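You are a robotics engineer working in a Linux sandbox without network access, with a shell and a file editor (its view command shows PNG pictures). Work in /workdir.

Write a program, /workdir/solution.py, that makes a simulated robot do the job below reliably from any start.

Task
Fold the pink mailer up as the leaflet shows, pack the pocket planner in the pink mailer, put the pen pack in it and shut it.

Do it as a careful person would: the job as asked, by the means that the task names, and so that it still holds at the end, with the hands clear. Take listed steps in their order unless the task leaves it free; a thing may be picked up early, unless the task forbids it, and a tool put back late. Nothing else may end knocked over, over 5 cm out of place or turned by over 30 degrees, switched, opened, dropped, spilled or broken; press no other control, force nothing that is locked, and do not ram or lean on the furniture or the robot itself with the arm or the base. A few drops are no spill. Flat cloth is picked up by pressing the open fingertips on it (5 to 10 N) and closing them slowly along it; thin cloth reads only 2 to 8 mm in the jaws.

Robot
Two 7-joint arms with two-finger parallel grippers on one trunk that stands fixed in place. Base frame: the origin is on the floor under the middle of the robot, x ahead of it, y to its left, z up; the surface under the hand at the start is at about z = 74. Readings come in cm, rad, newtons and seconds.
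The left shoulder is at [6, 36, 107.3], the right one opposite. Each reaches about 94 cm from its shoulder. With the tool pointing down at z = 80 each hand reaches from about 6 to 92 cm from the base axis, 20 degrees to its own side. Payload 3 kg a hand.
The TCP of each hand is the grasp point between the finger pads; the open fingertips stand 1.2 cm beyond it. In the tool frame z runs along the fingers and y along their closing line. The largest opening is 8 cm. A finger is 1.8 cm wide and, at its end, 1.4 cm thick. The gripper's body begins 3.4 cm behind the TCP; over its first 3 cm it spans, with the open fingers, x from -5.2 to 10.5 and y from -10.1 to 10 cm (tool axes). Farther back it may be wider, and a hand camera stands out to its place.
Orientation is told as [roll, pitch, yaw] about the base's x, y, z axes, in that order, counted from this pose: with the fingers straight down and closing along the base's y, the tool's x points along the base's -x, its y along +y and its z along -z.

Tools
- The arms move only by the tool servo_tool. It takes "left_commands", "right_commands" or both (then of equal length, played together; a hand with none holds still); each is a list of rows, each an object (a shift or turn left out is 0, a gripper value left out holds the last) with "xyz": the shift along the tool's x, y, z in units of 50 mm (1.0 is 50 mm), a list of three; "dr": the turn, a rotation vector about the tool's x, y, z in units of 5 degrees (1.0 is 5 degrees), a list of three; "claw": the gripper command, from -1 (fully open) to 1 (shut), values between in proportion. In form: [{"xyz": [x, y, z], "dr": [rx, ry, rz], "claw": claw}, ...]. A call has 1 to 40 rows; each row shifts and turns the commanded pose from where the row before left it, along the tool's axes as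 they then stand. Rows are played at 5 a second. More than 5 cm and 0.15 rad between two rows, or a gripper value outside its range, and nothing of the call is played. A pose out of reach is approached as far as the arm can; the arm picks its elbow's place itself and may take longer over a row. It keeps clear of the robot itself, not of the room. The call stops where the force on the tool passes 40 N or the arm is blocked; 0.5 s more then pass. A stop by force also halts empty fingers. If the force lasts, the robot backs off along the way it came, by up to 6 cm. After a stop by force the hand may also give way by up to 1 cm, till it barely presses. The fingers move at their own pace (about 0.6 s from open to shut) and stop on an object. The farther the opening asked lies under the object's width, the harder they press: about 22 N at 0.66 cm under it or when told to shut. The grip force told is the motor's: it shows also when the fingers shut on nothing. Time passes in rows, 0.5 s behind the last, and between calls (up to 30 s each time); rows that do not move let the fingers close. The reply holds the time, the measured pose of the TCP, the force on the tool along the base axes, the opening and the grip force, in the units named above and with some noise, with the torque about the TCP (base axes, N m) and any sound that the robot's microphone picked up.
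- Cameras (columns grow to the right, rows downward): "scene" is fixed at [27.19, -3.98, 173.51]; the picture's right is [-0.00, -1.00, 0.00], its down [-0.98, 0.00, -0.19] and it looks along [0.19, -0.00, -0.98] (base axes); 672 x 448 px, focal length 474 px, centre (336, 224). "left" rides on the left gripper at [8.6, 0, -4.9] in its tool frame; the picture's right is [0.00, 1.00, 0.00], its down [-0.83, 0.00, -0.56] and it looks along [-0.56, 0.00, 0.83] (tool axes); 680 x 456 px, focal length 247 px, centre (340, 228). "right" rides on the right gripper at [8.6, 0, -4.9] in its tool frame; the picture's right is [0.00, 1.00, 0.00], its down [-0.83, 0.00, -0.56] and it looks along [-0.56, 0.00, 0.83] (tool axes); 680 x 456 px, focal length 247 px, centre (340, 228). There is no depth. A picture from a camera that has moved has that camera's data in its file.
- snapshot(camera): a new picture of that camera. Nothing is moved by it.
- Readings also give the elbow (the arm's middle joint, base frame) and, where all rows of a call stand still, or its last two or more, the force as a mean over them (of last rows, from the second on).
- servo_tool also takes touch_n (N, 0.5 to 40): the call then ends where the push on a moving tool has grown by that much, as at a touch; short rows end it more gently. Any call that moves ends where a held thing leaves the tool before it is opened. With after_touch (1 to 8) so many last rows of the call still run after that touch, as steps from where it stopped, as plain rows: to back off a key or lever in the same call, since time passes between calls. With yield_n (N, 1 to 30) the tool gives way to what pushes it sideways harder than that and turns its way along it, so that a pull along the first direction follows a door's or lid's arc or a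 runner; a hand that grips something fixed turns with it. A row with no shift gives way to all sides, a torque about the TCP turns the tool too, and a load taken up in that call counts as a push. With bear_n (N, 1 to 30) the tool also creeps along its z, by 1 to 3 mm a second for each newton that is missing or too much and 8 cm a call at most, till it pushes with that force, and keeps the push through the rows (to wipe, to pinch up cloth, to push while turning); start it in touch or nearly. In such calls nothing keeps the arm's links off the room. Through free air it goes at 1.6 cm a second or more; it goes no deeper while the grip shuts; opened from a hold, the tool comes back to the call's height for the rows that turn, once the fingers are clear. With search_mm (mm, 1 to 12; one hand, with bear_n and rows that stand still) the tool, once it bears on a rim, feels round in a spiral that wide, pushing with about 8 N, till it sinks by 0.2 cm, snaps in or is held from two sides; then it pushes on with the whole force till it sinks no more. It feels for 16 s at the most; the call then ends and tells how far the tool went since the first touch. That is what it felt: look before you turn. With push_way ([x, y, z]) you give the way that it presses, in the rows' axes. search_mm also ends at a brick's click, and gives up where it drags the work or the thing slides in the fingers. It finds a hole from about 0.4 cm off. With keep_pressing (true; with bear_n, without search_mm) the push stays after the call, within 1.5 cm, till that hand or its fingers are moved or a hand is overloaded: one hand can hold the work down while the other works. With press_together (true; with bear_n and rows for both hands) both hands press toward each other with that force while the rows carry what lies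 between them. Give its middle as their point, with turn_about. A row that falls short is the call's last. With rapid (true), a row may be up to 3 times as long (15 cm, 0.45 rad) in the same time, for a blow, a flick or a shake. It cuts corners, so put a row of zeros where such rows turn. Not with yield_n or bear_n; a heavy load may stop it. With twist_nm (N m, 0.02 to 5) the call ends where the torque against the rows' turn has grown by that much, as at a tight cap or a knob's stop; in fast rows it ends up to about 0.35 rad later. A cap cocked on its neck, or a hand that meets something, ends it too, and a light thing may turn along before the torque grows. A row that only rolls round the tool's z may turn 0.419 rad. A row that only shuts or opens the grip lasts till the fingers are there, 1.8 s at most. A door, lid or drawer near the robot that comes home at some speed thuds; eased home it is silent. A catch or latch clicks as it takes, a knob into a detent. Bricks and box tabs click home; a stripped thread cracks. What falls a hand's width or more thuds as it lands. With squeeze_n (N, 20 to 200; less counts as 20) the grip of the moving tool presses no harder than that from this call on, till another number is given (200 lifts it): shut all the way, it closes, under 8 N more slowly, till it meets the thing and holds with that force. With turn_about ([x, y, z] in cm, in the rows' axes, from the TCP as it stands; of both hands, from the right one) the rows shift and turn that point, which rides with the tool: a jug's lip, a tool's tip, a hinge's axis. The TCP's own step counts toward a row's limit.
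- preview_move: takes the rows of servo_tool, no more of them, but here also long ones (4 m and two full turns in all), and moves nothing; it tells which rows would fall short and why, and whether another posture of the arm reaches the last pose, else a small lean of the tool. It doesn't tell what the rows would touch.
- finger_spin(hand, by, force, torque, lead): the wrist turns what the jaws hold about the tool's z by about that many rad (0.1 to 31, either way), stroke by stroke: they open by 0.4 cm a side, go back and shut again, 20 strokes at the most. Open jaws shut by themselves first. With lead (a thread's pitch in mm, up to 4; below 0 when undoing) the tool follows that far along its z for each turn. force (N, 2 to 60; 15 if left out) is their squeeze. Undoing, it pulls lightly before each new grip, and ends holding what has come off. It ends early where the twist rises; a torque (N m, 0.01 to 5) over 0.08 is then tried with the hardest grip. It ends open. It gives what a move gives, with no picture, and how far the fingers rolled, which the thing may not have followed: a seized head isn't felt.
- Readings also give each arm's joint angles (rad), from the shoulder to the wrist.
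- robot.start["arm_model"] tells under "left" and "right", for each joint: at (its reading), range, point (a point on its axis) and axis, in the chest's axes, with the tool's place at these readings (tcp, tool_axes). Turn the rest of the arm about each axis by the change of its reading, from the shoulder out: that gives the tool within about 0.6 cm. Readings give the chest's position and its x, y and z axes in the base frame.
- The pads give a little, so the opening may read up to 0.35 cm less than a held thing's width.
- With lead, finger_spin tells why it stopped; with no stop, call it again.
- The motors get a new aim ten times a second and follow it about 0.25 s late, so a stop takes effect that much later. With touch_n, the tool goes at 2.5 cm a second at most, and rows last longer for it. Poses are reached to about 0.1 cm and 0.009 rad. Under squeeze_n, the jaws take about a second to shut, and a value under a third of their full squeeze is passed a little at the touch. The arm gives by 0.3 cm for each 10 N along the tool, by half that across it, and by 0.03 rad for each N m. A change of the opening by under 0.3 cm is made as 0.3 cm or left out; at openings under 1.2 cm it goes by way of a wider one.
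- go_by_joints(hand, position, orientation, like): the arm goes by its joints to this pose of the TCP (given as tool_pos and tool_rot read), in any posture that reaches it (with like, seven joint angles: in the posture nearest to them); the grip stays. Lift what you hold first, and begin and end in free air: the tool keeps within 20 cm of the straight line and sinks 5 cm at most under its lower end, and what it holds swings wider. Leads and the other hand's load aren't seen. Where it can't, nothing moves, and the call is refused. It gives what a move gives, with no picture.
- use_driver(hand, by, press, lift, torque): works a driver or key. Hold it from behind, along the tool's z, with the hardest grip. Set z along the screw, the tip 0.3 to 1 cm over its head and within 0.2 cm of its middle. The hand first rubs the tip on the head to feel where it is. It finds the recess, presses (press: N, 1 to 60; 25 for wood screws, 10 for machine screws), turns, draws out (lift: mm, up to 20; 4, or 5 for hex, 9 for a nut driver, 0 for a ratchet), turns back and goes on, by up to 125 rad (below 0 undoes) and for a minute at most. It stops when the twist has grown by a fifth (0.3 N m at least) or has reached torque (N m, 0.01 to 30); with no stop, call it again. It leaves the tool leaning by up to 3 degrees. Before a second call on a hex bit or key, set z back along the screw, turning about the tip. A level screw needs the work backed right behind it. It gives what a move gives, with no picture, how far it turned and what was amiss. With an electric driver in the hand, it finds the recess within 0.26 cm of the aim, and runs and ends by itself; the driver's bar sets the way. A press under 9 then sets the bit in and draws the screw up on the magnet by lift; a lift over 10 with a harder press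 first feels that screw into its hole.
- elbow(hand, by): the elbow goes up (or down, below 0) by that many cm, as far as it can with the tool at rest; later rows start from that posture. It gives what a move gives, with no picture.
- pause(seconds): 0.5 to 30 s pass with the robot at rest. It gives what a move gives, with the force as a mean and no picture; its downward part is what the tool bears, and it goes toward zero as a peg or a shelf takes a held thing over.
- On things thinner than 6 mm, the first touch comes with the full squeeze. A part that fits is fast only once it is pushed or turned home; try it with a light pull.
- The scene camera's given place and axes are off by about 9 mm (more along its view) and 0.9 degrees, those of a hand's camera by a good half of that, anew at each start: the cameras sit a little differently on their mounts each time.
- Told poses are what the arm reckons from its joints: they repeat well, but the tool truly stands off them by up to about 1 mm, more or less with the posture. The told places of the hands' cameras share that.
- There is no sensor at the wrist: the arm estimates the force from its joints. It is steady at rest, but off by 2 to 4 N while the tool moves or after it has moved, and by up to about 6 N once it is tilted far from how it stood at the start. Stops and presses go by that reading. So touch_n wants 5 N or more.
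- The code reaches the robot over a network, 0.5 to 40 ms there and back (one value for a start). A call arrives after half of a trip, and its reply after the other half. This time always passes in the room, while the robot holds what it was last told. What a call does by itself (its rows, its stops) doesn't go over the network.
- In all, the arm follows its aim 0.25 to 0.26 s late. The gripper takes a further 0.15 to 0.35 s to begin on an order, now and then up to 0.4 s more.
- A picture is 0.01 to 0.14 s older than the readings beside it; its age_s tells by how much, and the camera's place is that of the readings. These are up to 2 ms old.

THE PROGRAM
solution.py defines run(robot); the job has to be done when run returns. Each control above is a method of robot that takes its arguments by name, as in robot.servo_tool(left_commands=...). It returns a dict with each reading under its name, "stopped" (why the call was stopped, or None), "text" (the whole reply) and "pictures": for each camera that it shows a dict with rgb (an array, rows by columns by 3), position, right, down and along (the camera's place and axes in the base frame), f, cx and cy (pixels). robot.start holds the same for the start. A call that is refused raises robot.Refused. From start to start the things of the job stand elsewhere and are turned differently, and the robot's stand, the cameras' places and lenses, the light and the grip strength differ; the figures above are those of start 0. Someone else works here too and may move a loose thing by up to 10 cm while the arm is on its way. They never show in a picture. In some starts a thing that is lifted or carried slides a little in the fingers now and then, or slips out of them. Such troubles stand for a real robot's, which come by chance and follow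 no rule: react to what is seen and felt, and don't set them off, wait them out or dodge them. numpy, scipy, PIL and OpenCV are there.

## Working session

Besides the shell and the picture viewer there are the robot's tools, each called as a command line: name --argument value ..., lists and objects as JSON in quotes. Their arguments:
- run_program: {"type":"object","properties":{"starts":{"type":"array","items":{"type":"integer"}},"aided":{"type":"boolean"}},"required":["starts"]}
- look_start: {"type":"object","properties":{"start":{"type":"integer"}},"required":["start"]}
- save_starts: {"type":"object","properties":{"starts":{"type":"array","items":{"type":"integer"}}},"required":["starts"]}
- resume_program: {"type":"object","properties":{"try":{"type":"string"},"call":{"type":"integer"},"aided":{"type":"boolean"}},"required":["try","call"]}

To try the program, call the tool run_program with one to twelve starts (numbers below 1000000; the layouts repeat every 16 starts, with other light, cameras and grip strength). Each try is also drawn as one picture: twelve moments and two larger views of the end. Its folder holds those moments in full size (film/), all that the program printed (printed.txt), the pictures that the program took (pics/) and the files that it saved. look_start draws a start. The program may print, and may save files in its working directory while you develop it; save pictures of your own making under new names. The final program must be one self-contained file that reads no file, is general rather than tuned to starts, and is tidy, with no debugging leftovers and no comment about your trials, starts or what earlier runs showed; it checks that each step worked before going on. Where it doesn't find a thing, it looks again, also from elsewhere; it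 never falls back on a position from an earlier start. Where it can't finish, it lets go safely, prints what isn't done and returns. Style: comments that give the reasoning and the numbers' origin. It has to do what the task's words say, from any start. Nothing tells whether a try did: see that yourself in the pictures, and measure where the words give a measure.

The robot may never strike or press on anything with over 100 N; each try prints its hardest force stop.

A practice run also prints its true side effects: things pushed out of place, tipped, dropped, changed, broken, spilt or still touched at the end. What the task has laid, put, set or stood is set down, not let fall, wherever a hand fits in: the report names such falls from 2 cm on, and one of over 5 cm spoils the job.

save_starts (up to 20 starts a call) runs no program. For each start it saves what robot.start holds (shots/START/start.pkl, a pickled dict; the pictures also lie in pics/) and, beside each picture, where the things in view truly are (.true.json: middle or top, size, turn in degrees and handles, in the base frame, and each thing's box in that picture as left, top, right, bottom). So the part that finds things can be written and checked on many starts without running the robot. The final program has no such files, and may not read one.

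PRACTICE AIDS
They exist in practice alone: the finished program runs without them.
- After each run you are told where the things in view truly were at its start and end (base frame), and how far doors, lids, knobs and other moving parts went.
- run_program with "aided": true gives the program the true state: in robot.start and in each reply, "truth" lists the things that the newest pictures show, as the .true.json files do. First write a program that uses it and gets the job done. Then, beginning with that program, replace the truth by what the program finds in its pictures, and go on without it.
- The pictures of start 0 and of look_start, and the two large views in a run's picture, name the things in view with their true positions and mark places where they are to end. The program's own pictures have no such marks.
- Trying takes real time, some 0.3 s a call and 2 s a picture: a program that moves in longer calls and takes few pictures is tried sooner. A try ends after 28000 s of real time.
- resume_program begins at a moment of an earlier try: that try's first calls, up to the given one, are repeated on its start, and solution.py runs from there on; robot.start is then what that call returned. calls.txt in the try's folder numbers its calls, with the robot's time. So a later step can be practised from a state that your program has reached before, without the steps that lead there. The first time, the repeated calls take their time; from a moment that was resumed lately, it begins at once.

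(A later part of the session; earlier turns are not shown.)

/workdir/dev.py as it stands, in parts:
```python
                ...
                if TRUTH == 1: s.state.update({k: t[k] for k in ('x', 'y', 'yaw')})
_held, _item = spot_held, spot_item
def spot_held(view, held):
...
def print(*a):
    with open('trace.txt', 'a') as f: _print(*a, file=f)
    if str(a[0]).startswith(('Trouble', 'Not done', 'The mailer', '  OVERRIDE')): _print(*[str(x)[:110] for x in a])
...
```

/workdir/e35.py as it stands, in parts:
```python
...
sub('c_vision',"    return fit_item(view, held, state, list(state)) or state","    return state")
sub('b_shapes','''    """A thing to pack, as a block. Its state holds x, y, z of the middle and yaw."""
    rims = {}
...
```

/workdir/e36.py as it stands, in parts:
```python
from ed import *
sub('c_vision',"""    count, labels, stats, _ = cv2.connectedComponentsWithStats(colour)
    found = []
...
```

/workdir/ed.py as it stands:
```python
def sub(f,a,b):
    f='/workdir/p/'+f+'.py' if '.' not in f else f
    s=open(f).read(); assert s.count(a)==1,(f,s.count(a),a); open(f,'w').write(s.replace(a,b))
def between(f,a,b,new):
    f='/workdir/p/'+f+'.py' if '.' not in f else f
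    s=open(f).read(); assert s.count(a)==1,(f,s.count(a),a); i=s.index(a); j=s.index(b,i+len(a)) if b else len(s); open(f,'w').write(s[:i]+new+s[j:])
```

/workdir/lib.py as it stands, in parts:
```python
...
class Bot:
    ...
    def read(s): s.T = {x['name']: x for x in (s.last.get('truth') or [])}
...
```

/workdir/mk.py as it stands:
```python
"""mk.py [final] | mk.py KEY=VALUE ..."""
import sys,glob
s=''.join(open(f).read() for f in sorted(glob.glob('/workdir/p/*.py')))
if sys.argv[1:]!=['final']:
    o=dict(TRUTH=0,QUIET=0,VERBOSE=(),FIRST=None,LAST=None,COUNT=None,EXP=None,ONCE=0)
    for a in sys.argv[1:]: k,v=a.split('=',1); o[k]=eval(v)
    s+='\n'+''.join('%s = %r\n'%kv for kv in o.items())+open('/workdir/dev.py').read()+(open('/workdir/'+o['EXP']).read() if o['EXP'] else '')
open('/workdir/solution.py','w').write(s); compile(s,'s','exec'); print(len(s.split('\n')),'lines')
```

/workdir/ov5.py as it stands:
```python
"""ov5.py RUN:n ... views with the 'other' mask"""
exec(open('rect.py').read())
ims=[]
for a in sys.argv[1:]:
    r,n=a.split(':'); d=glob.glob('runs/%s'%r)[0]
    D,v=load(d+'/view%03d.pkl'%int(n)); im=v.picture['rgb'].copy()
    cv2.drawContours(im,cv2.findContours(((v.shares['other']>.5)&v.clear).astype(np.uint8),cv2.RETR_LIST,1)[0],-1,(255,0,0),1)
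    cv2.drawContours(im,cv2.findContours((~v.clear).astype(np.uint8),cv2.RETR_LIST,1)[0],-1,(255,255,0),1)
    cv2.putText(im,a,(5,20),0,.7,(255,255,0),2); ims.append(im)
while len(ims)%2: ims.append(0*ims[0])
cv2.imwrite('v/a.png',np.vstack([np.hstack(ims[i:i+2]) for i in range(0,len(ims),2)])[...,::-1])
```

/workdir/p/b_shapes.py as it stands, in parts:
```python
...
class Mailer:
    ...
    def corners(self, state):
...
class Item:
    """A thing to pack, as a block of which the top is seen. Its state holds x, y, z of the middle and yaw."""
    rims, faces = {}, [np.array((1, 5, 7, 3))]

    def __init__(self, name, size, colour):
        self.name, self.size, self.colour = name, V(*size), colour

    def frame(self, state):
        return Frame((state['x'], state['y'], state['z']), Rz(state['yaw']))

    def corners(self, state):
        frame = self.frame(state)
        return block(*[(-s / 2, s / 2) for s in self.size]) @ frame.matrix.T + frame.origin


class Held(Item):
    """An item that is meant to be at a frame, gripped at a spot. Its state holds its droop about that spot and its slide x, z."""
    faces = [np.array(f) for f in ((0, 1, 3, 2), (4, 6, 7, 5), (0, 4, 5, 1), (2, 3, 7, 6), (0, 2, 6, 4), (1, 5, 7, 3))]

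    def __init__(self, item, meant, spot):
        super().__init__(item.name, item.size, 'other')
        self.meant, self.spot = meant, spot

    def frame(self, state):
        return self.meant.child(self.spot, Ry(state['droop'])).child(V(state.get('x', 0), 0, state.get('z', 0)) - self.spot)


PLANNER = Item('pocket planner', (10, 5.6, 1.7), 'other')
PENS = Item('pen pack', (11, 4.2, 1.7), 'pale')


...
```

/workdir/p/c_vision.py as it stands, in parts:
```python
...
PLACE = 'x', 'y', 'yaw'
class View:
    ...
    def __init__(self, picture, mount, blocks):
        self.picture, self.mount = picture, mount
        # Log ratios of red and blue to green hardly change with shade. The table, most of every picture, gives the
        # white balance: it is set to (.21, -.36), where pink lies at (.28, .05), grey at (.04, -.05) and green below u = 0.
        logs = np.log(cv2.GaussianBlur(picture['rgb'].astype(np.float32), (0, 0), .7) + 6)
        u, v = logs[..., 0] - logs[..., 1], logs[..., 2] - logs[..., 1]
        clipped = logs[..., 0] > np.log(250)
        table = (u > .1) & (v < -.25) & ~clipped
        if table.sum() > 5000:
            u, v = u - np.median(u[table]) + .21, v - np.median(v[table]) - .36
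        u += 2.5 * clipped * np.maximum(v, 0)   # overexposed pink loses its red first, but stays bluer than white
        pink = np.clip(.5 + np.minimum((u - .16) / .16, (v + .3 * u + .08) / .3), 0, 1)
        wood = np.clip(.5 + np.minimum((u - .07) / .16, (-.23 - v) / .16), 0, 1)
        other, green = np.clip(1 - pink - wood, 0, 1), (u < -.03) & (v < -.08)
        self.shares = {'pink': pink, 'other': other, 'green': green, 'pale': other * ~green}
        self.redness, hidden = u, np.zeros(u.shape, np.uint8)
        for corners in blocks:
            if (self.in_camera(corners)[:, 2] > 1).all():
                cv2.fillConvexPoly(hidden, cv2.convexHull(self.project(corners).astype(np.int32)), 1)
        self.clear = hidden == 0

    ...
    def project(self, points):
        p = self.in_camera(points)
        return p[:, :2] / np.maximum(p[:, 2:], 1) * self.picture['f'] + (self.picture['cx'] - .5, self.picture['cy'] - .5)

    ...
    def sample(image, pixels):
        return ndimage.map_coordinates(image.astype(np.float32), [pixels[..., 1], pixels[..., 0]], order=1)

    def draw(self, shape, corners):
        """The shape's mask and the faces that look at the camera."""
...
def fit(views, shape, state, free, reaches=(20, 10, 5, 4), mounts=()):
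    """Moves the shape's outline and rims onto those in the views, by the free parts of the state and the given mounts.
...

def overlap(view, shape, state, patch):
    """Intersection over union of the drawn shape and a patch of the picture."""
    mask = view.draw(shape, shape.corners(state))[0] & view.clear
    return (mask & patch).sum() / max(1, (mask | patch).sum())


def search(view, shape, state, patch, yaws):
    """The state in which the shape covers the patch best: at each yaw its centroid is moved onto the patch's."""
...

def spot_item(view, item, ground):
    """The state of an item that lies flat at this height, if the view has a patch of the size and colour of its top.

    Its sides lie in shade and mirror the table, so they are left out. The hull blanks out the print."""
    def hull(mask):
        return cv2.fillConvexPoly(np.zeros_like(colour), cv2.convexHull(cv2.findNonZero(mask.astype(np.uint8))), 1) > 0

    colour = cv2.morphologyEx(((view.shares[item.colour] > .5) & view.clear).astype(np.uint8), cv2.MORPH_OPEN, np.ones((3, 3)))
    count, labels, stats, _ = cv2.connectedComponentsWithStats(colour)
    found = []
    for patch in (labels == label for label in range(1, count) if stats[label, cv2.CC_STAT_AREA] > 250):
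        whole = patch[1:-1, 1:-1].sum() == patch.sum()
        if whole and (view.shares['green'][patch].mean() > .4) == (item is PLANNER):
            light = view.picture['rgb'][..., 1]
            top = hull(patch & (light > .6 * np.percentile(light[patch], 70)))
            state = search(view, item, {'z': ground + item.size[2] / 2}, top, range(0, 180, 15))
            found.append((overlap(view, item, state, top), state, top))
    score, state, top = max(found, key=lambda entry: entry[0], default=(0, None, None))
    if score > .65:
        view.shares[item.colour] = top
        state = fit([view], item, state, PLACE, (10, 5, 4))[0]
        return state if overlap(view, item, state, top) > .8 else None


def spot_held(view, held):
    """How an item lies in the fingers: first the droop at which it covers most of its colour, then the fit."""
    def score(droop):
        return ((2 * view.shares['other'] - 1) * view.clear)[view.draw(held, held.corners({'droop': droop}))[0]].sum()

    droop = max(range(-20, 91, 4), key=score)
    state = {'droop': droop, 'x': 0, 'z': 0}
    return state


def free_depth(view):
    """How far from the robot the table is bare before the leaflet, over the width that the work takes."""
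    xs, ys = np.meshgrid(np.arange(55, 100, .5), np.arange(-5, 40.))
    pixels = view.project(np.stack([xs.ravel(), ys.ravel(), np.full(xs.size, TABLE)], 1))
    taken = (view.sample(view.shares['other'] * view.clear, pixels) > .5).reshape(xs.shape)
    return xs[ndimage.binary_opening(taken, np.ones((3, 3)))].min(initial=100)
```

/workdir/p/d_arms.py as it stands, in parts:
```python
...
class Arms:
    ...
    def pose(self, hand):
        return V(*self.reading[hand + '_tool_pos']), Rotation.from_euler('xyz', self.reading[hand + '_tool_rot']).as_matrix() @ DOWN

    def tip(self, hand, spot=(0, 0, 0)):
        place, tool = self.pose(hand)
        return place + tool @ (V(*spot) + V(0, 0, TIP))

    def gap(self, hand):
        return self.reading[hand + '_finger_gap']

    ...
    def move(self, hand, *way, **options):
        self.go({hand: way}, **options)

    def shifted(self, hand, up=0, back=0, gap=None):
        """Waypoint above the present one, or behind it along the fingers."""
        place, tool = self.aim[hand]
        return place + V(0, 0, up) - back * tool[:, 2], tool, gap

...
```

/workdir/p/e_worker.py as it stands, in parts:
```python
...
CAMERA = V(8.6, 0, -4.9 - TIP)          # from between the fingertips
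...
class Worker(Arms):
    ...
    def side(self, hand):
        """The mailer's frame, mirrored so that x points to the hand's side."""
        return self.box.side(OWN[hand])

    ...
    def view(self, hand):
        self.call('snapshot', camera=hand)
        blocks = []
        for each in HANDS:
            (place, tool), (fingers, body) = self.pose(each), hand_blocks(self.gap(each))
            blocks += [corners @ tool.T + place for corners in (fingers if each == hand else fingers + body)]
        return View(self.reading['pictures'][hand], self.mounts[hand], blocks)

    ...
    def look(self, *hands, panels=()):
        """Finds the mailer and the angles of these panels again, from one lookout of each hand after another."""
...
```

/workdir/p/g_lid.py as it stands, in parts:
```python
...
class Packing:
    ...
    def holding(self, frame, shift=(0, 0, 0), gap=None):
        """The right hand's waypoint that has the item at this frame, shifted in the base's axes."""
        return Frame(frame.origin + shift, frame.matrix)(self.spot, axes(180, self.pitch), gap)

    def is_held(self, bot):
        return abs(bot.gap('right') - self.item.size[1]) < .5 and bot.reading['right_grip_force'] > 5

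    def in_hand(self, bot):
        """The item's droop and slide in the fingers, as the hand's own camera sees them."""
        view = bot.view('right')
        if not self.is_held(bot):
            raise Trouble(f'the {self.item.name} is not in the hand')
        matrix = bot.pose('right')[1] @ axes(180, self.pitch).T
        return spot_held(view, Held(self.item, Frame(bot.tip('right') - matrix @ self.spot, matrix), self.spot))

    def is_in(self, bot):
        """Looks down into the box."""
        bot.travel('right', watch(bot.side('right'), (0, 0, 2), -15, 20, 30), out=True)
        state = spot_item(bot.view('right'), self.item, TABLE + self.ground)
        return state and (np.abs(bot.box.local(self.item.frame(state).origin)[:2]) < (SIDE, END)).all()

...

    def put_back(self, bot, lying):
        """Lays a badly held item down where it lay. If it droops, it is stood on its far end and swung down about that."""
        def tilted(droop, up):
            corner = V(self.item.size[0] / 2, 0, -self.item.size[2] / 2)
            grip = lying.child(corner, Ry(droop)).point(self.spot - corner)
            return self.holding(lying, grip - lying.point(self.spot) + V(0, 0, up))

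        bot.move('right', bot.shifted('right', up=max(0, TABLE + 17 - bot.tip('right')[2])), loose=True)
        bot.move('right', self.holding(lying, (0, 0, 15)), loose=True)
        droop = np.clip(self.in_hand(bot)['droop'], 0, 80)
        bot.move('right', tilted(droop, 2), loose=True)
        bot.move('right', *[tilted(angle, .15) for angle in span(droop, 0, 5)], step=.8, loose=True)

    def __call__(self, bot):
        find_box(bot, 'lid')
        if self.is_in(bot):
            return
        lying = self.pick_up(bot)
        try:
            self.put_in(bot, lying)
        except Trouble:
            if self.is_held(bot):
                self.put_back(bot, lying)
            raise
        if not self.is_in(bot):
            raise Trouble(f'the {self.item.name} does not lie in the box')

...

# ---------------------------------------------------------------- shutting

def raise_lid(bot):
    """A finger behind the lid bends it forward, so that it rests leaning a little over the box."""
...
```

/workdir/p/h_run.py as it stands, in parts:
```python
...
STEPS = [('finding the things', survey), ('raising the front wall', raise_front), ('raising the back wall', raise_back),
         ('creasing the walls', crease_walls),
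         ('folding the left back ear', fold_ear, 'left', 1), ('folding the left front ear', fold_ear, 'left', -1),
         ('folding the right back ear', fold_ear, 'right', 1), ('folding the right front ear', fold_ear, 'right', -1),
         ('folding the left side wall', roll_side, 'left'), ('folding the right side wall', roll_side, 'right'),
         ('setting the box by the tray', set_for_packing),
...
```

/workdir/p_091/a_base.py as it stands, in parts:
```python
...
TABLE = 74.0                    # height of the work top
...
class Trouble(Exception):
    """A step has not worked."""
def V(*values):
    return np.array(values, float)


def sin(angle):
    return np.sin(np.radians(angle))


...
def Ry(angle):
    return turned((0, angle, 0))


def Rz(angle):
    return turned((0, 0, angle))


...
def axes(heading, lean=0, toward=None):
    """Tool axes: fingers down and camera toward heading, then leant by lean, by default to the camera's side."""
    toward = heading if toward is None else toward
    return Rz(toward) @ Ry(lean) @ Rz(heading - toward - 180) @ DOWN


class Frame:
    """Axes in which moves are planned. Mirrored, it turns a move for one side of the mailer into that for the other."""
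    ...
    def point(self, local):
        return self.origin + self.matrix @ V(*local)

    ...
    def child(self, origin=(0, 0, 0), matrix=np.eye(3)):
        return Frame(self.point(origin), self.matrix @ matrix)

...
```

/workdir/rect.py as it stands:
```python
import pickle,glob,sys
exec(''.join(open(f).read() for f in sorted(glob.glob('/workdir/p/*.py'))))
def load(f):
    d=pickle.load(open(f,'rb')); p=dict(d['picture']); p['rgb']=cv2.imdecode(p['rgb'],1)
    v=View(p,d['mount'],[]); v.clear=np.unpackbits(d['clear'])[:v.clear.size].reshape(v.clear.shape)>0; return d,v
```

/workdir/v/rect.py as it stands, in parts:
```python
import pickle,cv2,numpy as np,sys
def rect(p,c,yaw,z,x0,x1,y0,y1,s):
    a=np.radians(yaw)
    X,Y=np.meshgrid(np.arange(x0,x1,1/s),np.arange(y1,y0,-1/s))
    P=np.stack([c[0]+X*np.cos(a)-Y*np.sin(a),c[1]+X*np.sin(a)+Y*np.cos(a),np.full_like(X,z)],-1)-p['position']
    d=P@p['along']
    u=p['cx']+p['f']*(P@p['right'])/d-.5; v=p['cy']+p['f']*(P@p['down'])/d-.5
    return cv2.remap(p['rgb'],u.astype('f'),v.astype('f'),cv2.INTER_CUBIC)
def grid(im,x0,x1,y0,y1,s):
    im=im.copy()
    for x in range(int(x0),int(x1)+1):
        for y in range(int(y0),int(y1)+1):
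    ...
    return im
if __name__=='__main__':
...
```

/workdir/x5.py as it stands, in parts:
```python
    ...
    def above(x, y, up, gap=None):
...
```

View /workdir/v/a.png

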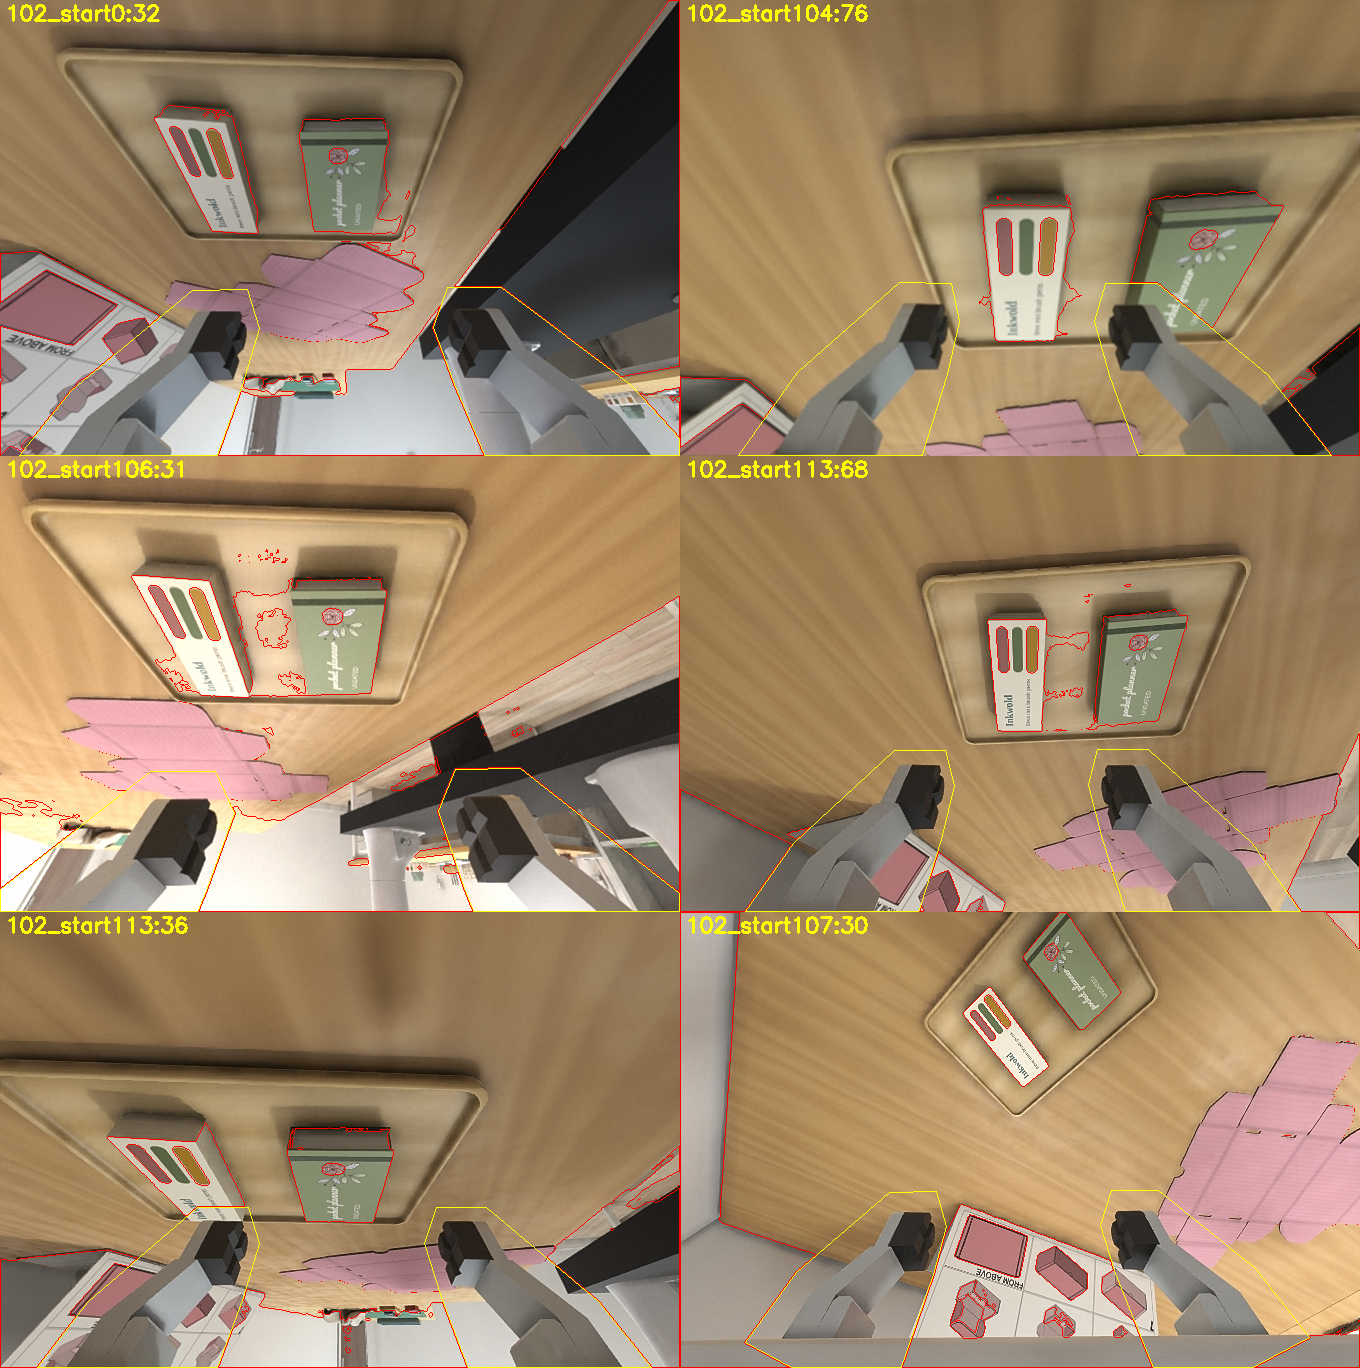

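```bash
cd /workdir; cat > t15.py <<'EOF'
exec(open('rect.py').read())
def uv(v):
    logs = np.log(cv2.GaussianBlur(v.picture['rgb'].astype(np.float32), (0, 0), .7) + 6)
    u, w = logs[..., 0] - logs[..., 1], logs[..., 2] - logs[..., 1]
    table = (u > .1) & (w < -.25) & (logs[...,0]<np.log(250))
    return u - np.median(u[table]) + .21, w - np.median(w[table]) - .36, logs[...,1]-np.median(logs[...,1][table])
np.set_printoptions(precision=2,suppress=True,linewidth=200)
for d in sorted(glob.glob('runs/102*')):
    S={k:[] for k in ('P','p','ring')}
    for f in sorted(glob.glob(d+'/view*.pkl')):
        D,v=load(f)
        if D['hand']!='right' or 'packing' not in D['step']: continue
        T=D['T']
        if any(n not in T or T[n]['centre'][2]>75.4 for n in (PLANNER.name,PENS.name)): continue
        u,w,l=uv(v); ms=[]
        for k,it in (('P',PLANNER),('p',PENS)):
            t=T[it.name]; c=it.corners(dict(zip('xyz',t['centre']),yaw=t['yaw'])); m=v.draw(it,c)[0]; ms.append(v.draw(Held,c)[0])
            m=ndimage.binary_erosion(m,iterations=5)&v.clear
            if m.sum()>300: S[k].append([np.median(x[m]) for x in (u,w,l)])
        both=ms[0]|ms[1]; ring=ndimage.binary_dilation(both,iterations=16)&~ndimage.binary_dilation(both,iterations=7)&v.clear
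        S['ring'].append([np.percentile(u[ring],3),np.percentile(w[ring],97),np.percentile(l[ring],97)])
    print(d[9:],*['%s %s..%s'%(k,np.min(S[k],0),np.max(S[k],0)) for k in S])
EOF
python t15.py
```

```text
start0 P [-0.08 -0.25 -0.01]..[-0.07 -0.23  0.12] p [ 0.03 -0.09  0.33]..[ 0.04 -0.09  0.44] ring [ 0.1  -0.27  0.13]..[ 0.13 -0.2   0.28]
start104 P [-0.07 -0.24  0.09]..[-0.05 -0.17  0.62] p [ 0.02 -0.13  0.39]..[ 0.04 -0.07  0.71] ring [ 0.1  -0.25  0.21]..[ 0.13 -0.02  0.66]
start105 P [-0.06 -0.24  0.13]..[-0.04 -0.17  0.45] p [-0.01 -0.12  0.36]..[ 0.04 -0.05  0.56] ring [ 0.11 -0.27  0.23]..[0.14 0.05 0.62]
start106 P [-0.06 -0.22  0.11]..[-0.05 -0.21  0.17] p [-0.03 -0.09  0.39]..[ 0.03 -0.04  0.49] ring [ 0.1  -0.25  0.21]..[ 0.13 -0.17  0.36]
start107 P [-0.06 -0.26 -0.07]..[-0.05 -0.2   0.54] p [ 0.   -0.12  0.31]..[ 0.04 -0.08  0.65] ring [ 0.11 -0.27  0.14]..[ 0.14 -0.22  0.67]
start108 P [-0.08 -0.23  0.09]..[-0.05 -0.15  0.71] p [-0.01 -0.11  0.42]..[ 0.02 -0.05  0.87] ring [ 0.01 -0.26  0.25]..[0.13 0.07 0.94]
start109 P [-0.06 -0.21  0.12]..[-0.05 -0.19  0.13] p [ 0.04 -0.08  0.36]..[ 0.05 -0.05  0.4 ] ring [ 0.09 -0.23  0.22]..[ 0.13 -0.16  0.27]
start110 P [-0.06 -0.26 -0.08]..[-0.05 -0.23  0.4 ] p [ 0.03 -0.13  0.26]..[ 0.04 -0.07  0.55] ring [ 0.12 -0.28  0.16]..[ 0.13 -0.02  0.58]
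start111 P [-0.05 -0.23  0.07]..[-0.04 -0.21  0.16] p [-0.   -0.09  0.38]..[ 0.01 -0.06  0.44] ring [ 0.1  -0.25  0.2 ]..[ 0.12 -0.19  0.33]
start112 P [-0.06 -0.26  0.01]..[-0.05 -0.17  0.49] p [ 0.02 -0.13  0.28]..[ 0.05 -0.09  0.62] ring [ 0.09 -0.27  0.17]..[0.14 0.04 0.78]
start113 P [-0.07 -0.24  0.13]..[-0.05 -0.17  0.54] p [ 0.03 -0.12  0.4 ]..[ 0.04 -0.06  0.46] ring [ 0.09 -0.27  0.23]..[0.13 0.05 0.63]
start114 P [-0.07 -0.22  0.05]..[-0.05 -0.14  0.64] p [ 0.01 -0.12  0.43]..[ 0.04 -0.07  0.69] ring [ 0.07 -0.24  0.2 ]..[0.13 0.07 0.97]
```

```bash
cd /workdir; cat > e37.py <<'EOF'
from ed import *
between('c_vision','def spot_item(','def spot_held(','''def spot_item(view, item, ground):
    """The state of an item that lies flat at this height, if the view has a patch of the size and colour of its top.

    Its sides lie in shade, so dark parts are left out. The hull blanks out the print."""
    colour = ndimage.binary_opening((view.redness < item.redness) & view.clear, np.ones((3, 3)))
    count, labels, stats, _ = cv2.connectedComponentsWithStats(ndimage.binary_closing(colour, np.ones((3, 3))).astype(np.uint8))
    light, found = view.picture['rgb'][..., 1], []
    for patch in (labels == label for label in range(1, count) if stats[label, cv2.CC_STAT_AREA] > 250):
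        whole = patch[2:-2, 2:-2].sum() == patch.sum()
        if whole and (view.green[patch].mean() > .5) == (item is PLANNER):
            lit = ndimage.binary_opening(patch & (light > .62 * np.percentile(light[patch], 70)), np.ones((3, 3)))
            top = cv2.fillConvexPoly(np.zeros_like(light), cv2.convexHull(cv2.findNonZero(lit.astype(np.uint8))), 1) > 0
            state = search(view, item, {'z': ground + item.size[2] / 2}, top, range(0, 180, 15))
            found.append((overlap(view, item, state, top), state, top))
    score, state, view.shares['top'] = max(found, key=lambda entry: entry[0], default=(0, None, None))
    if score > .65:
        state = fit([view], item, state, PLACE, (10, 5, 4))[0]
        return state if overlap(view, item, state, view.shares['top']) > .8 else None


''')
sub('c_vision',"""        other, green = np.clip(1 - pink - wood, 0, 1), (u < -.03) & (v < -.08)
        self.shares = {'pink': pink, 'other': other, 'green': green, 'pale': other * ~green}
        self.redness, hidden = u, np.zeros(u.shape, np.uint8)
""","""        self.shares = {'pink': pink, 'other': np.clip(1 - pink - wood, 0, 1)}
        self.redness, self.green, hidden = u, u + .6 * v < -.1, np.zeros(u.shape, np.uint8)
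""")
sub('b_shapes',"""    rims, faces = {}, [np.array((1, 5, 7, 3))]

    def __init__(self, name, size, colour):
        self.name, self.size, self.colour = name, V(*size), colour
""","""    colour, rims, faces = 'top', {}, [np.array((1, 5, 7, 3))]

    def __init__(self, name, size, redness):
        self.name, self.size, self.redness = name, V(*size), redness
""")
sub('b_shapes',"""        super().__init__(item.name, item.size, 'other')
""","""        super().__init__(item.name, item.size, item.redness)
""")
sub('b_shapes',"""PLANNER = Item('pocket planner', (10, 5.6, 1.7), 'other')
PENS = Item('pen pack', (11, 4.2, 1.7), 'pale')
""","""# The planner's top has a redness of -.06, the pen pack's .03, and the tray's .1 at least: the limits lie between them.
PLANNER = Item('pocket planner', (10, 5.6, 1.7), .02)
PENS = Item('pen pack', (11, 4.2, 1.7), .075)
""")
EOF
python e37.py
cat > t14.py <<'EOF'
exec(open('rect.py').read())
np.set_printoptions(precision=1,suppress=True)
for r in sys.argv[1:]:
 for d in sorted(glob.glob('runs/%s*'%r)):
  out=[]
  for f in sorted(glob.glob(d+'/view*.pkl')):
    D,v=load(f)
    if D['hand']!='right' or 'packing' not in D['step']: continue
    it=PLANNER if 'planner' in D['step'] else PENS
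    t=D['T'].get(it.name)
    if not t or t['centre'][2]>75.35: continue
    h=v.picture['position'][2]-74
    if h<9: continue
    st=spot_item(v,it,TABLE+.35)
    out.append('%d%s%d:'%(D['n'],'Pp'[it is PENS],h)+('%.1f,%.1f'%tuple((Rz(t['yaw']).T@V(st['x']-t['centre'][0],st['y']-t['centre'][1],0))[:2]) if st else 'NONE'))
  print(d[5:],*out)
EOF
python t14.py 102 101
```

```text
102_start0 29P32:-0.2,-0.0 32P16:-0.1,-0.1 37P32:-0.2,-0.0 40P16:-0.2,-0.1 45P32:-0.2,-0.0 48P16:-0.1,-0.1 53P32:-0.2,-0.0 56P16:-0.1,-0.1
102_start104 29P32:-0.0,-0.1 31P16:-0.0,-0.0 33P9:-0.1,-0.0 38P32:0.0,-0.1 40P16:-0.0,-0.1 42P9:-0.1,-0.0 71p32:0.0,-0.0 74p19:-0.1,-0.0 76p12:-0.2,-0.0 81p32:0.0,-0.0 84p19:-0.1,-0.0 86p12:-0.2,-0.0 91p32:0.0,0.0 94p19:-0.2,-0.0 96p12:-0.2,-0.1 125P32:-0.0,0.0 127P16:-0.0,0.0 129P9:-0.1,0.0
102_start105 28P32:-0.1,-0.1 30P16:-0.0,-0.2 32P9:-0.0,-0.1 61p32:-0.1,-0.1 64p19:-0.1,-0.1 66p12:-0.1,-0.1 95P32:-0.1,-0.0 97P16:-0.1,-0.1 99P9:-0.1,-0.0
102_start106 29P32:0.1,0.1 31P16:-0.2,0.0 36P32:0.1,0.1 38P16:-0.2,0.0 43P32:0.1,0.1 45P16:-0.2,0.0 50P32:0.1,0.0 52P16:-0.2,0.0
102_start107 30P32:NONE 32P32:-0.3,0.3 34P16:-0.2,0.2 36P9:-0.3,0.1 65p32:-0.3,0.2 68p19:-0.3,0.1 70p12:-0.2,0.0 99P32:-0.1,0.3 101P32:-0.2,0.2 103P16:-0.2,0.1 105P9:-0.2,0.1
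102_start108 29P32:-0.2,0.2 31P16:-0.1,0.1 33P9:-0.1,0.0 62p32:-0.3,0.1 65p19:-0.2,0.0 67p12:-0.2,0.1 96P32:-0.1,0.1 98P16:-0.1,0.0 100P9:-0.1,0.0
102_start109 29P32:-0.2,-0.1 31P16:-0.2,-0.1 36P32:-0.2,-0.1 38P16:-0.1,-0.1 43P32:-0.1,-0.1 45P16:-0.1,-0.1 50P32:-0.1,-0.1 52P16:-0.1,-0.1
102_start110 34P32:0.2,-0.0 36P16:0.1,-0.1 38P9:0.0,-0.1 67p32:0.1,0.0 70p18:-0.0,-0.1 72p11:-0.0,-0.1 101P32:0.2,0.0 103P16:0.0,-0.1 105P9:0.0,-0.1
102_start111 29P32:0.1,0.1 31P16:0.1,-0.2 33P9:0.1,-0.3 38P32:0.1,0.1 40P16:0.1,-0.2 42P9:-0.0,-0.2 47P32:0.1,0.1 49P16:0.1,-0.2 51P9:-0.0,-0.2 56P32:0.1,0.1 58P16:0.1,-0.2 60P9:-0.1,-0.2
102_start112 29P32:0.1,0.4 31P16:-0.0,0.2 33P9:-0.2,0.2 44P32:-0.0,0.3 46P16:-0.1,0.2 48P9:-0.2,0.2 77p32:0.0,0.3 80p19:-0.1,0.2 82p12:-0.1,0.2 111P32:0.0,0.3 113P16:-0.1,0.1 115P9:-0.2,0.1
102_start113 28P32:-0.2,-0.2 30P16:0.1,-0.0 32P9:-0.1,-0.1 34P9:0.1,-0.2 36P9:0.1,-0.0 65p32:-0.2,-0.2 68p19:0.0,-0.1 73p32:-0.2,-0.2 76p19:0.0,-0.1 81p32:-0.3,-0.3 84p19:0.0,-0.1 89p32:-0.2,-0.3 92p19:0.0,-0.1
102_start114 29P32:0.1,0.2 32P16:-0.0,0.2 34P9:-0.2,0.1 63p32:0.0,0.2 66p19:-0.1,0.2 68p12:-0.1,0.2 97P32:0.0,0.2 100P16:-0.1,0.1 102P9:-0.2,0.1
101_start98 375P28:NONE 377P30:NONE 380P32:-0.4,-0.1 383P16:-0.3,-0.2 385P9:-0.3,-0.2 387P9:-0.3,-0.2 389P9:-0.3,-0.2
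```

```bash
cd /workdir; for d in runs/102_*; do echo -n "${d:9}: "; grep -E "^   #.* g(5\.[3-7]|4\.[01]|3\.9)[0-9] M" $d/trace.txt | python3 -c "
import sys,re
last=None
for l in sys.stdin:
    m=re.search(r'#(\d+).* g([\d.]+) M.* t(\d+) hand \[(.*)\]',l)
    if not m: continue
    h=[float(x) for x in m[4].split()]; n=int(m[1])
    if last is None or n-last[1]>6 or max(abs(a-b) for a,b in zip(h,last[0]))>.25: print('#%d g%s t%s %s;'%(n,m[2],m[3],h),end=' '); last=[h,n]
    last[1]=n
print()"; done; sed -n 4,22p runs/102_start112/trace.txt | cut -c1-12,50-250
```

```text
start0: 
start104: #45 g5.57 t0 [-4.0, -0.0, 2.5]; #99 g4.06 t0 [-3.1, 0.0, 1.0]; #132 g5.57 t0 [-3.9, -0.0, 2.5]; 
start105: #35 g5.54 t0 [-4.4, -0.1, 2.7]; #69 g4.02 t0 [-3.2, -0.0, 1.1]; #102 g5.54 t0 [-4.3, -0.0, 2.4]; #108 g5.54 t22 [-4.2, -0.0, 2.8]; 
start106: 
start107: #39 g5.54 t0 [-4.2, 0.1, 2.6]; #73 g4.07 t0 [-3.0, 0.0, 1.0]; #108 g5.54 t0 [-3.9, 0.1, 2.5]; 
start108: #36 g5.54 t0 [-3.8, 0.0, 2.4]; #70 g4.04 t0 [-3.0, 0.1, 1.0]; #103 g5.53 t0 [-4.1, 0.1, 2.4]; 
start109: 
start110: #41 g5.53 t0 [-3.6, -0.0, 2.4]; #75 g4.03 t0 [-3.3, 0.0, 1.0]; #108 g5.55 t0 [-3.7, -0.1, 2.4]; 
start111: 
start112: #36 g5.55 t0 [-4.1, -0.1, 2.6]; #39 g5.67 t0 [-3.3, -0.1, 4.3]; #40 g5.67 t0 [-3.4, -0.1, 11.3]; #41 g5.67 t0 [0.9, -0.1, 25.8]; #51 g5.52 t0 [-4.0, -0.0, 2.5]; #85 g4.05 t0 [-3.1, 0.0, 1.1]; #118 g5.55 t0 [-4.0, -0.0, 2.5]; 
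start113: #39 g5.54 t0 [-4.7, 0.0, 2.6]; 
start114: #37 g5.54 t0 [-4.2, -0.0, 2.6]; #71 g4.06 t0 [-3.1, -0.0, 1.0]; #89 g4.06 t3 [-3.1, 0.0, 1.3]; #105 g5.54 t0 [-4.4, 0.0, 2.6]; 
   #32 L[41.0 15.4 6.3] F[-1 -1 -0] g8.01 M[6.2 4.8 0.1] 53 t0  I [-28.7  15.5   1.2] -1 t0 hand [-2.6  0.2  7.3]
  item 33 po
   #34 L[41. 15.6 3.7] F[0 -0 1] g8.01 M[6.2 4.8 0.1] 53 t0  I [-28.7  15.5   1.2] -1 t0 hand [-3.4 -0.1  4.9]
   #35 L[41. 15.5 1.3] F[0 -1 -0] g8.01 M[6.2 4.8 0.1] 53 t0  I [-28.7  15.5   1.2] -1 t0 hand [-4.1 -0.   2.6]
   #36 L[41. 15.5 1.3] F[0 -1 -0] g5.55 M[6.2 4.8 0.1] 53 t0  I [-28.7  15.4   1.2] -1 t0 hand [-4.1 -0.1  2.6]
  NOTE 38 ST held thing left the tool; the commanded pose is now the
   #38 L[41. 15.6 3.2] F[1 -1 -0] g3.63 M[6.2 4.8 0.1] 53 t0  I [-29.   15.5   1.2] -1 t0 hand [-3.3 -0.1  4.3]
packing the 
   pocket plack [-29.3   5.7   1.2] -6 t0
Trouble whil in row 1 (right hand): the held thing left the tool; the commanded pose is now the measured one.
   #39 L[41. 15.6 3.2] F[-0 -1 -1] g5.67 M[6.2 4.8 0.1] 53 t0  I [-29.   15.5   1.2] -1 t0 hand [-3.3 -0.1  4.3]
   #40 L[41. 15.6 9.9] F[0 0 0] g5.67 M[6.2 4.8 0.1] 53 t0  I [-29.   15.5   1.2] -1 t0 hand [-3.4 -0.1 11.3]
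   #41 L[41.2 15.6 25.0] F[0 -2 0] g5.67 M[6.2 4.8 0.1] 53 t0  I [-29.   15.5   1.2] -1 t0 hand [ 0.9 -0.1 25.8]
   #43 L[41..1 25.4] F[1 1 -0] g7.98 M[6.2 4.8 0.1] 53 t0  I [-29.   15.5   1.2] -1 t0 hand [ 7.  11.7 26.9]
  item 44 po
  item 46 po
   #47 L[41.15.3 6.3] F[-0 -0 0] g7.98 M[6.2 4.8 0.1] 53 t0  I [-29.   15.5   1.2] -1 t0 hand [-2.2  0.2  7.2]
  item 48 po
   #49 L[41.0 15.3 3.7] F[1 -1 0] g7.98 M[6.2 4.8 0.1] 53 t0  I [-29.   15.5   1.2] -1 t0 hand [-3.1  0.1  4.8]
```

```bash
cd /workdir; python ov5.py 102_start105:36 102_start105:42 102_start105:70 102_start105:76
```

```text
(no output)
```

View /workdir/v/a.png

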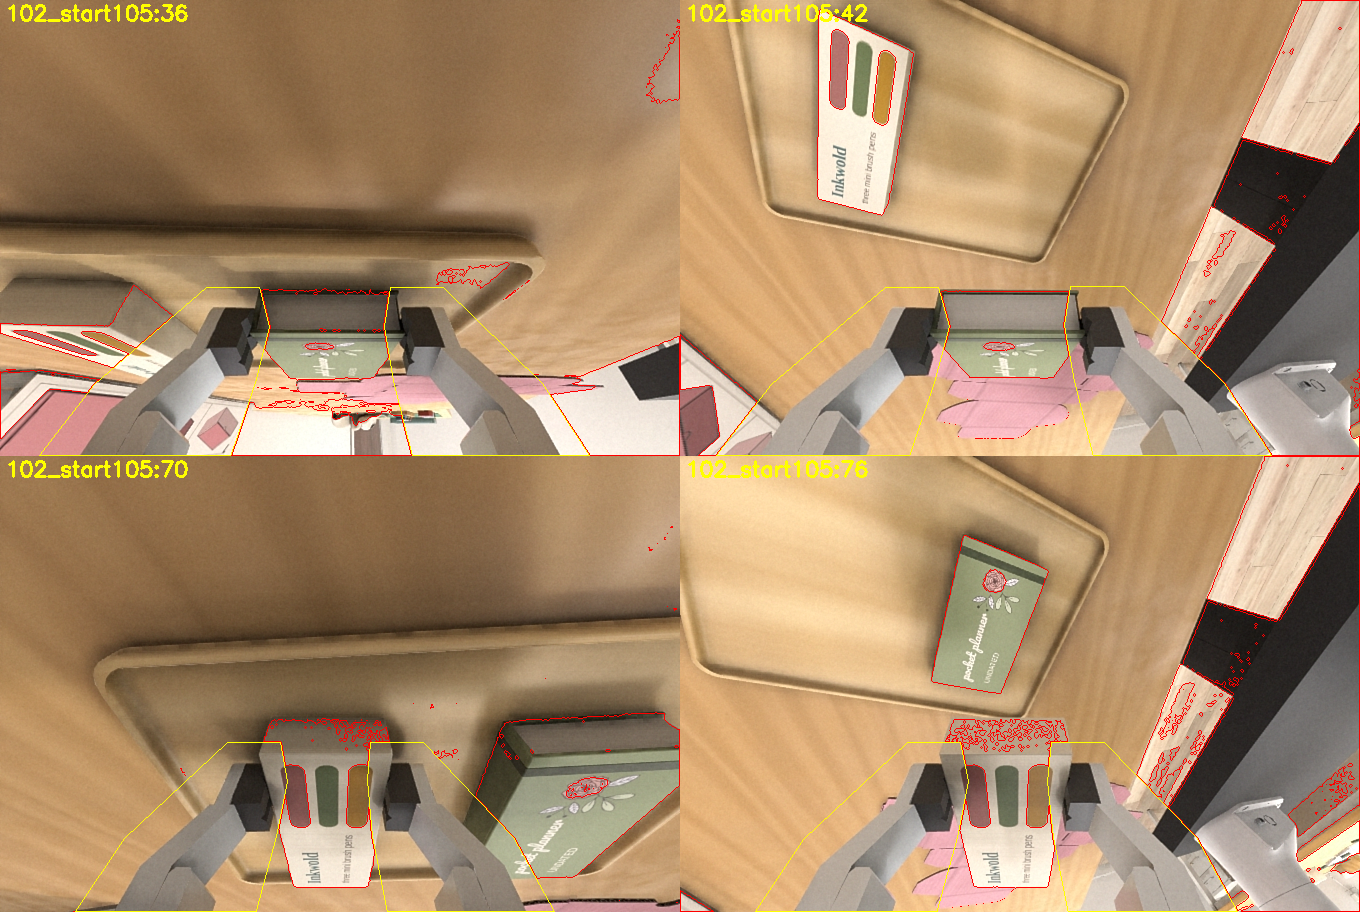

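```bash
cd /workdir; cat > e38.py <<'EOF'
from ed import *
between('c_vision','def spot_held(','def free_depth(','''def droop(view, item, frame, spot):
    """How far a held item has turned down from frame about the gripped spot, by where the far edge of its top is seen."""
    for angle in range(40):
        turned_down = frame.child(spot, Ry(angle))
        edge = V(*[turned_down.point(item.size / 2 * (1, across, 1) - spot) for across in (-.6, -.3, 0, .3, .6)])
        if np.median(view.sample(view.redness, view.project(edge))) < item.redness:
            break
    return angle


''')
between('b_shapes','class Held(','# The planner','')
sub('c_vision',"""            lit = ndimage.binary_opening(patch & (light > .62 * np.percentile(light[patch], 70)), np.ones((3, 3)))
            top = cv2.fillConvexPoly(np.zeros_like(light), cv2.convexHull(cv2.findNonZero(lit.astype(np.uint8))), 1) > 0
""","""            lit = patch & (light >= .62 * np.percentile(light[patch], 70))
            top = hull(ndimage.binary_opening(lit, np.ones((3, 3))))
""")
sub('c_vision',"def overlap(view,","""def hull(mask):
    filled = np.zeros(mask.shape, np.uint8)
    if mask.any():
        cv2.fillConvexPoly(filled, cv2.convexHull(cv2.findNonZero(mask.astype(np.uint8))), 1)
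    return filled > 0


def overlap(view,""")
between('g_lid','    def is_held(self','    def is_in(self','''    def is_held(self, bot):
        return abs(bot.gap('right') - self.item.size[1]) < .5 and bot.reading['right_grip_force'] > 5

    def check_grip(self, bot):
        if not self.is_held(bot):
            raise Trouble(f'the {self.item.name} is not in the hand')

''')
between('g_lid','    def put_back(self','    def __call__(self','''    def put_back(self, bot, lying):
        """Lays the item down where it lay. If it droops, the tray turns it level again."""
        bot.move('right', bot.shifted('right', up=max(0, TABLE + 15 - bot.tip('right')[2])), loose=True)
        bot.move('right', self.holding(lying, (0, 0, 12)), step=2.5, loose=True)
        bot.move('right', self.holding(lying, (0, 0, .15)), step=.8, loose=True)

''')
between('g_lid',"""        if not self.is_held(bot):
            raise Trouble(f'the {self.item.name} is not in the hand')
        # It comes""",'\n\n# ---------------------------------------------------------------- shutting','''        self.check_grip(bot)
        # It comes over the box's front corner, as the palm would meet the wing from the side.
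        bot.move('right', self.holding(lying, (0, 0, 2)), self.holding(lying, (0, 0, 9)), above(-19, -5, 8), step=2.5)
        bot.look('left', panels=['lid'])
        self.check_grip(bot)
        matrix = bot.pose('right')[1] @ axes(180, self.pitch).T
        angle = droop(bot.view('right'), self.item, Frame(bot.tip('right') - matrix @ self.spot, matrix), self.spot)
        if angle > 16:      # the floor turns a slighter one back as the item comes down on it
            raise Trouble(f'the {self.item.name} has turned in the fingers')
        up = 7.5 + 9 * sin(angle)
        bot.move('right', above(-17, -5, up), above(-1, -4, up), above(0, 0, up), above(0, 0, 5), step=2.5)
        bot.move('right', above(0, 0, 2), above(0, 0, 0), step=.8)
        bot.move('right', above(0, 0, 0, self.item.size[1] + .7), hold=4, loose=True)
        bot.move('right', above(0, 0, 3), above(-2, 0, 14), step=2)
''')
s=open('dev.py').read()
a=s.index('_held, _item'); b=s.index('def spot_item')
s=s[:a]+'''_droop, _item = droop, spot_item
def droop(view, item, frame, spot):
    st = _droop(view, item, frame, spot); print('  droop', BOT.n, st); return st
'''+s[b:]
open('dev.py','w').write(s)
EOF
python e38.py
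cat > t16.py <<'EOF'
exec(open('rect.py').read())
for d in sorted(glob.glob('runs/102*')):
  out=[]
  for f in sorted(glob.glob(d+'/view*.pkl')):
    D,v=load(f)
    if D['hand']!='right' or 'packing' not in D['step']: continue
    P=STEPS[14 if 'planner' in D['step'] else 15][1]; t=D['T'].get(P.item.name)
    if not t or t['centre'][2]<80: continue
    p=v.picture; told=V(p['right'],p['down'],p['along']).T
    S=pickle.load(open('shots/1/start.pkl','rb'))
    tool=told@V((0,1,0),(-.829,0,-.559),(-.559,0,.829)); tip=p['position']-tool@CAMERA
    M=tool@axes(180,P.pitch).T
    out.append('%d/%d'%(droop(v,P.item,Frame(tip-M@P.spot,M),P.spot),t['tilt']))
  print(d[5:],*out)
EOF
python t16.py | cut -c1-200
```

```text
102_start0
102_start104 0/0 0/19 0/19 0/19 0/19 0/19 0/0 0/0 0/14 0/14 0/14 0/14 0/14 0/1 0/0 2/21 2/21 2/21 2/21 2/21 2/2
102_start105 0/0 0/19 0/19 0/19 0/19 0/19 0/0 0/0 0/14 0/13 0/13 0/13 0/13 0/0 0/0 3/22 3/22 3/22 3/22 3/22 3/4
102_start106
102_start107 0/0 0/19 0/19 0/19 0/19 0/19 0/0 0/0 0/13 0/13 0/13 0/13 0/13 0/0 0/0 0/19 0/19 0/19 0/19 0/19 0/1
102_start108 0/0 0/19 0/19 0/19 0/19 0/19 0/0 0/0 0/14 0/14 0/14 0/14 0/14 0/0 0/0 0/19 0/18 0/18 0/18 0/19 0/0
102_start109
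102_start110 0/0 0/19 0/19 0/18 0/19 0/18 0/0 0/0 0/13 0/14 0/14 0/14 0/14 0/0 0/0 0/19 0/19 0/19 0/19 0/19 0/0
102_start111
102_start112 0/0 0/19 0/19 0/19 0/19 0/19 0/0 0/0 0/13 0/13 0/13 0/13 0/13 0/0 0/0 0/19 0/19 0/18 0/19 0/19 0/0
102_start113 0/0 0/19 0/19 0/19 0/19 0/19 0/0
102_start114 0/0 0/18 0/19 0/19 0/19 0/19 0/0 0/0 0/13 0/13 0/13 0/13 0/13 0/3 0/0 0/19 0/19 0/19 0/19 0/19 0/0
```

```bash
cd /workdir; python mk.py TRUTH=2 QUIET=0 "VERBOSE=('',)"
```

```text
1572 lines
```

resume_program --try "097_start98" --call 342 --aided true

```text
start 98: the program ran to its end; ended at 958 s after 196 calls; force stops 0; side effects: none; picture: runs/103_start98/film.png
truly, at the start (base frame, cm): pink mailer middle [44.0, 10.1, 74.1], turned -131.0 degrees; pocket planner middle [46.1, -23.1, 75.2], turned -120.0 degrees; pink mailer inside top [44.3, 9.8, 74.3], turned -131.0 degrees; pen pack middle [54.4, -28.3, 75.2], turned -125.0 degrees; order tray middle [50.2, -25.6, 74.5], turned -122.0 degrees; pink mailer left outer wall middle [51.8, 18.9, 74.1], turned to -0.0 degrees (shut 90.0, open 0.0); pink mailer left wall top middle [54.0, 21.4, 74.1], turned to 0.0 degrees (shut 90.0, open 0.0); pink mailer left inner wall middle [56.1, 23.8, 74.1], turned to 0.0 degrees (shut 90.0, open 0.0); pink mailer left front ear middle [45.0, 23.6, 74.1], turned to -0.0 degrees (shut 90.0, open 0.0); pink mailer left back ear middle [57.3, 12.8, 74.1], turned to 0.0 degrees (shut 90.0, open 0.0); pink mailer front wall middle [37.7, 15.6, 74.1], turned to 0.0 degrees (shut 90.0, open 0.0); pink mailer back wall middle [50.3, 4.5, 74.1], turned to -0.0 degrees (shut 90.0, open 0.0); pink mailer left lid wing middle [62.9, 6.5, 74.1], turned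 to 0.0 degrees (shut 90.0, open 0.0); pink mailer right lid wing middle [49.9, -8.3, 74.1], turned to 0.0 degrees (shut 90.0, open 0.0); pink mailer lid middle [56.4, -0.9, 74.1], turned to -0.0 degrees (shut 90.0, open 0.0); pink mailer tuck flap middle [62.2, -6.1, 74.1], turned to -0.0 degrees (shut 90.0, open 0.0)
truly, at the end (base frame, cm): pink mailer left wall top middle [54.3, -2.8, 80.1], turned to 88.6 degrees (shut 90.0, open 0.0); pink mailer right wall top middle [53.9, 14.2, 80.1], turned to 89.6 degrees (shut 90.0, open 0.0); pink mailer left lid wing middle [54.2, -2.0, 77.7], turned to 89.0 degrees (shut 90.0, open 0.0); pink mailer left outer wall middle [54.4, -3.2, 77.1], turned to 89.5 degrees (shut 90.0, open 0.0); pink mailer right lid wing middle [53.8, 13.4, 77.7], turned to 89.0 degrees (shut 90.0, open 0.0); pink mailer right outer wall middle [53.9, 14.5, 77.1], turned to 89.5 degrees (shut 90.0, open 0.0); pink mailer left inner wall middle [54.3, -2.4, 77.2], turned to 90.7 degrees (shut 90.0, open 0.0); pink mailer right inner wall middle [53.9, 13.8, 77.2], turned to 89.7 degrees (shut 90.0, open 0.0); pink mailer lid middle [54.1, 5.7, 79.8], turned to 91.5 degrees (shut 90.0, open 0.0); pink mailer front wall middle [59.6, 5.8, 77.1], turned to 89.4 degrees (shut 90.0, open 0.0); pink mailer tuck flap middle [59.3, 5.8, 77.0], turned to 88.1 degrees (shut 90.0, open 0.0); order tray middle [50.2, -25.6, 74.5], turned -122.0 degrees; pink mailer back wall middle [48.8, 5.6, 77.1], turned to 91.0 degrees (shut 90.0, open 0.0); mailer leaflet middle [90.8, -0.9, 87.3], turned -78.0 degrees
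truly, parts that move: pink mailer left outer wall turns from 90 (shut) to 0 (open) degrees: -0 at the start, -0 to 89.5 on the way, 89.5 at the end; pink mailer left wall top turns from 90 (shut) to 0 (open) degrees: 0 at the start, 0 to 88.6 on the way, 88.6 at the end; pink mailer left inner wall turns from 90 (shut) to 0 (open) degrees: 0 at the start, 0 to 90.7 on the way, 90.7 at the end; pink mailer left front ear turns from 90 (shut) to 0 (open) degrees: -0 at the start, -0 to -0 on the way, -0 at the end; pink mailer left back ear turns from 90 (shut) to 0 (open) degrees: 0 at the start, 0 to 89.5 on the way, 89.5 at the end; pink mailer front wall turns from 90 (shut) to 0 (open) degrees: 0 at the start, 0 to 90.1 on the way, 89.4 at the end; pink mailer back wall turns from 90 (shut) to 0 (open) degrees: -0 at the start, -0 to 91.3 on the way, 91 at the end; pink mailer left lid wing turns from 90 (shut) to 0 (open) degrees: 0 at the start, 0 to 89 on the way, 89 at the end
Trouble while shutting the lid: lid stands at 84 degrees.
Trouble while shutting the lid: lid stands at 84 degrees.
Trouble while shutting the lid: lid stands at 84 degrees.
Trouble while shutting the lid: lid stands at 84 degrees.
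Not done: shutting the lid.
```

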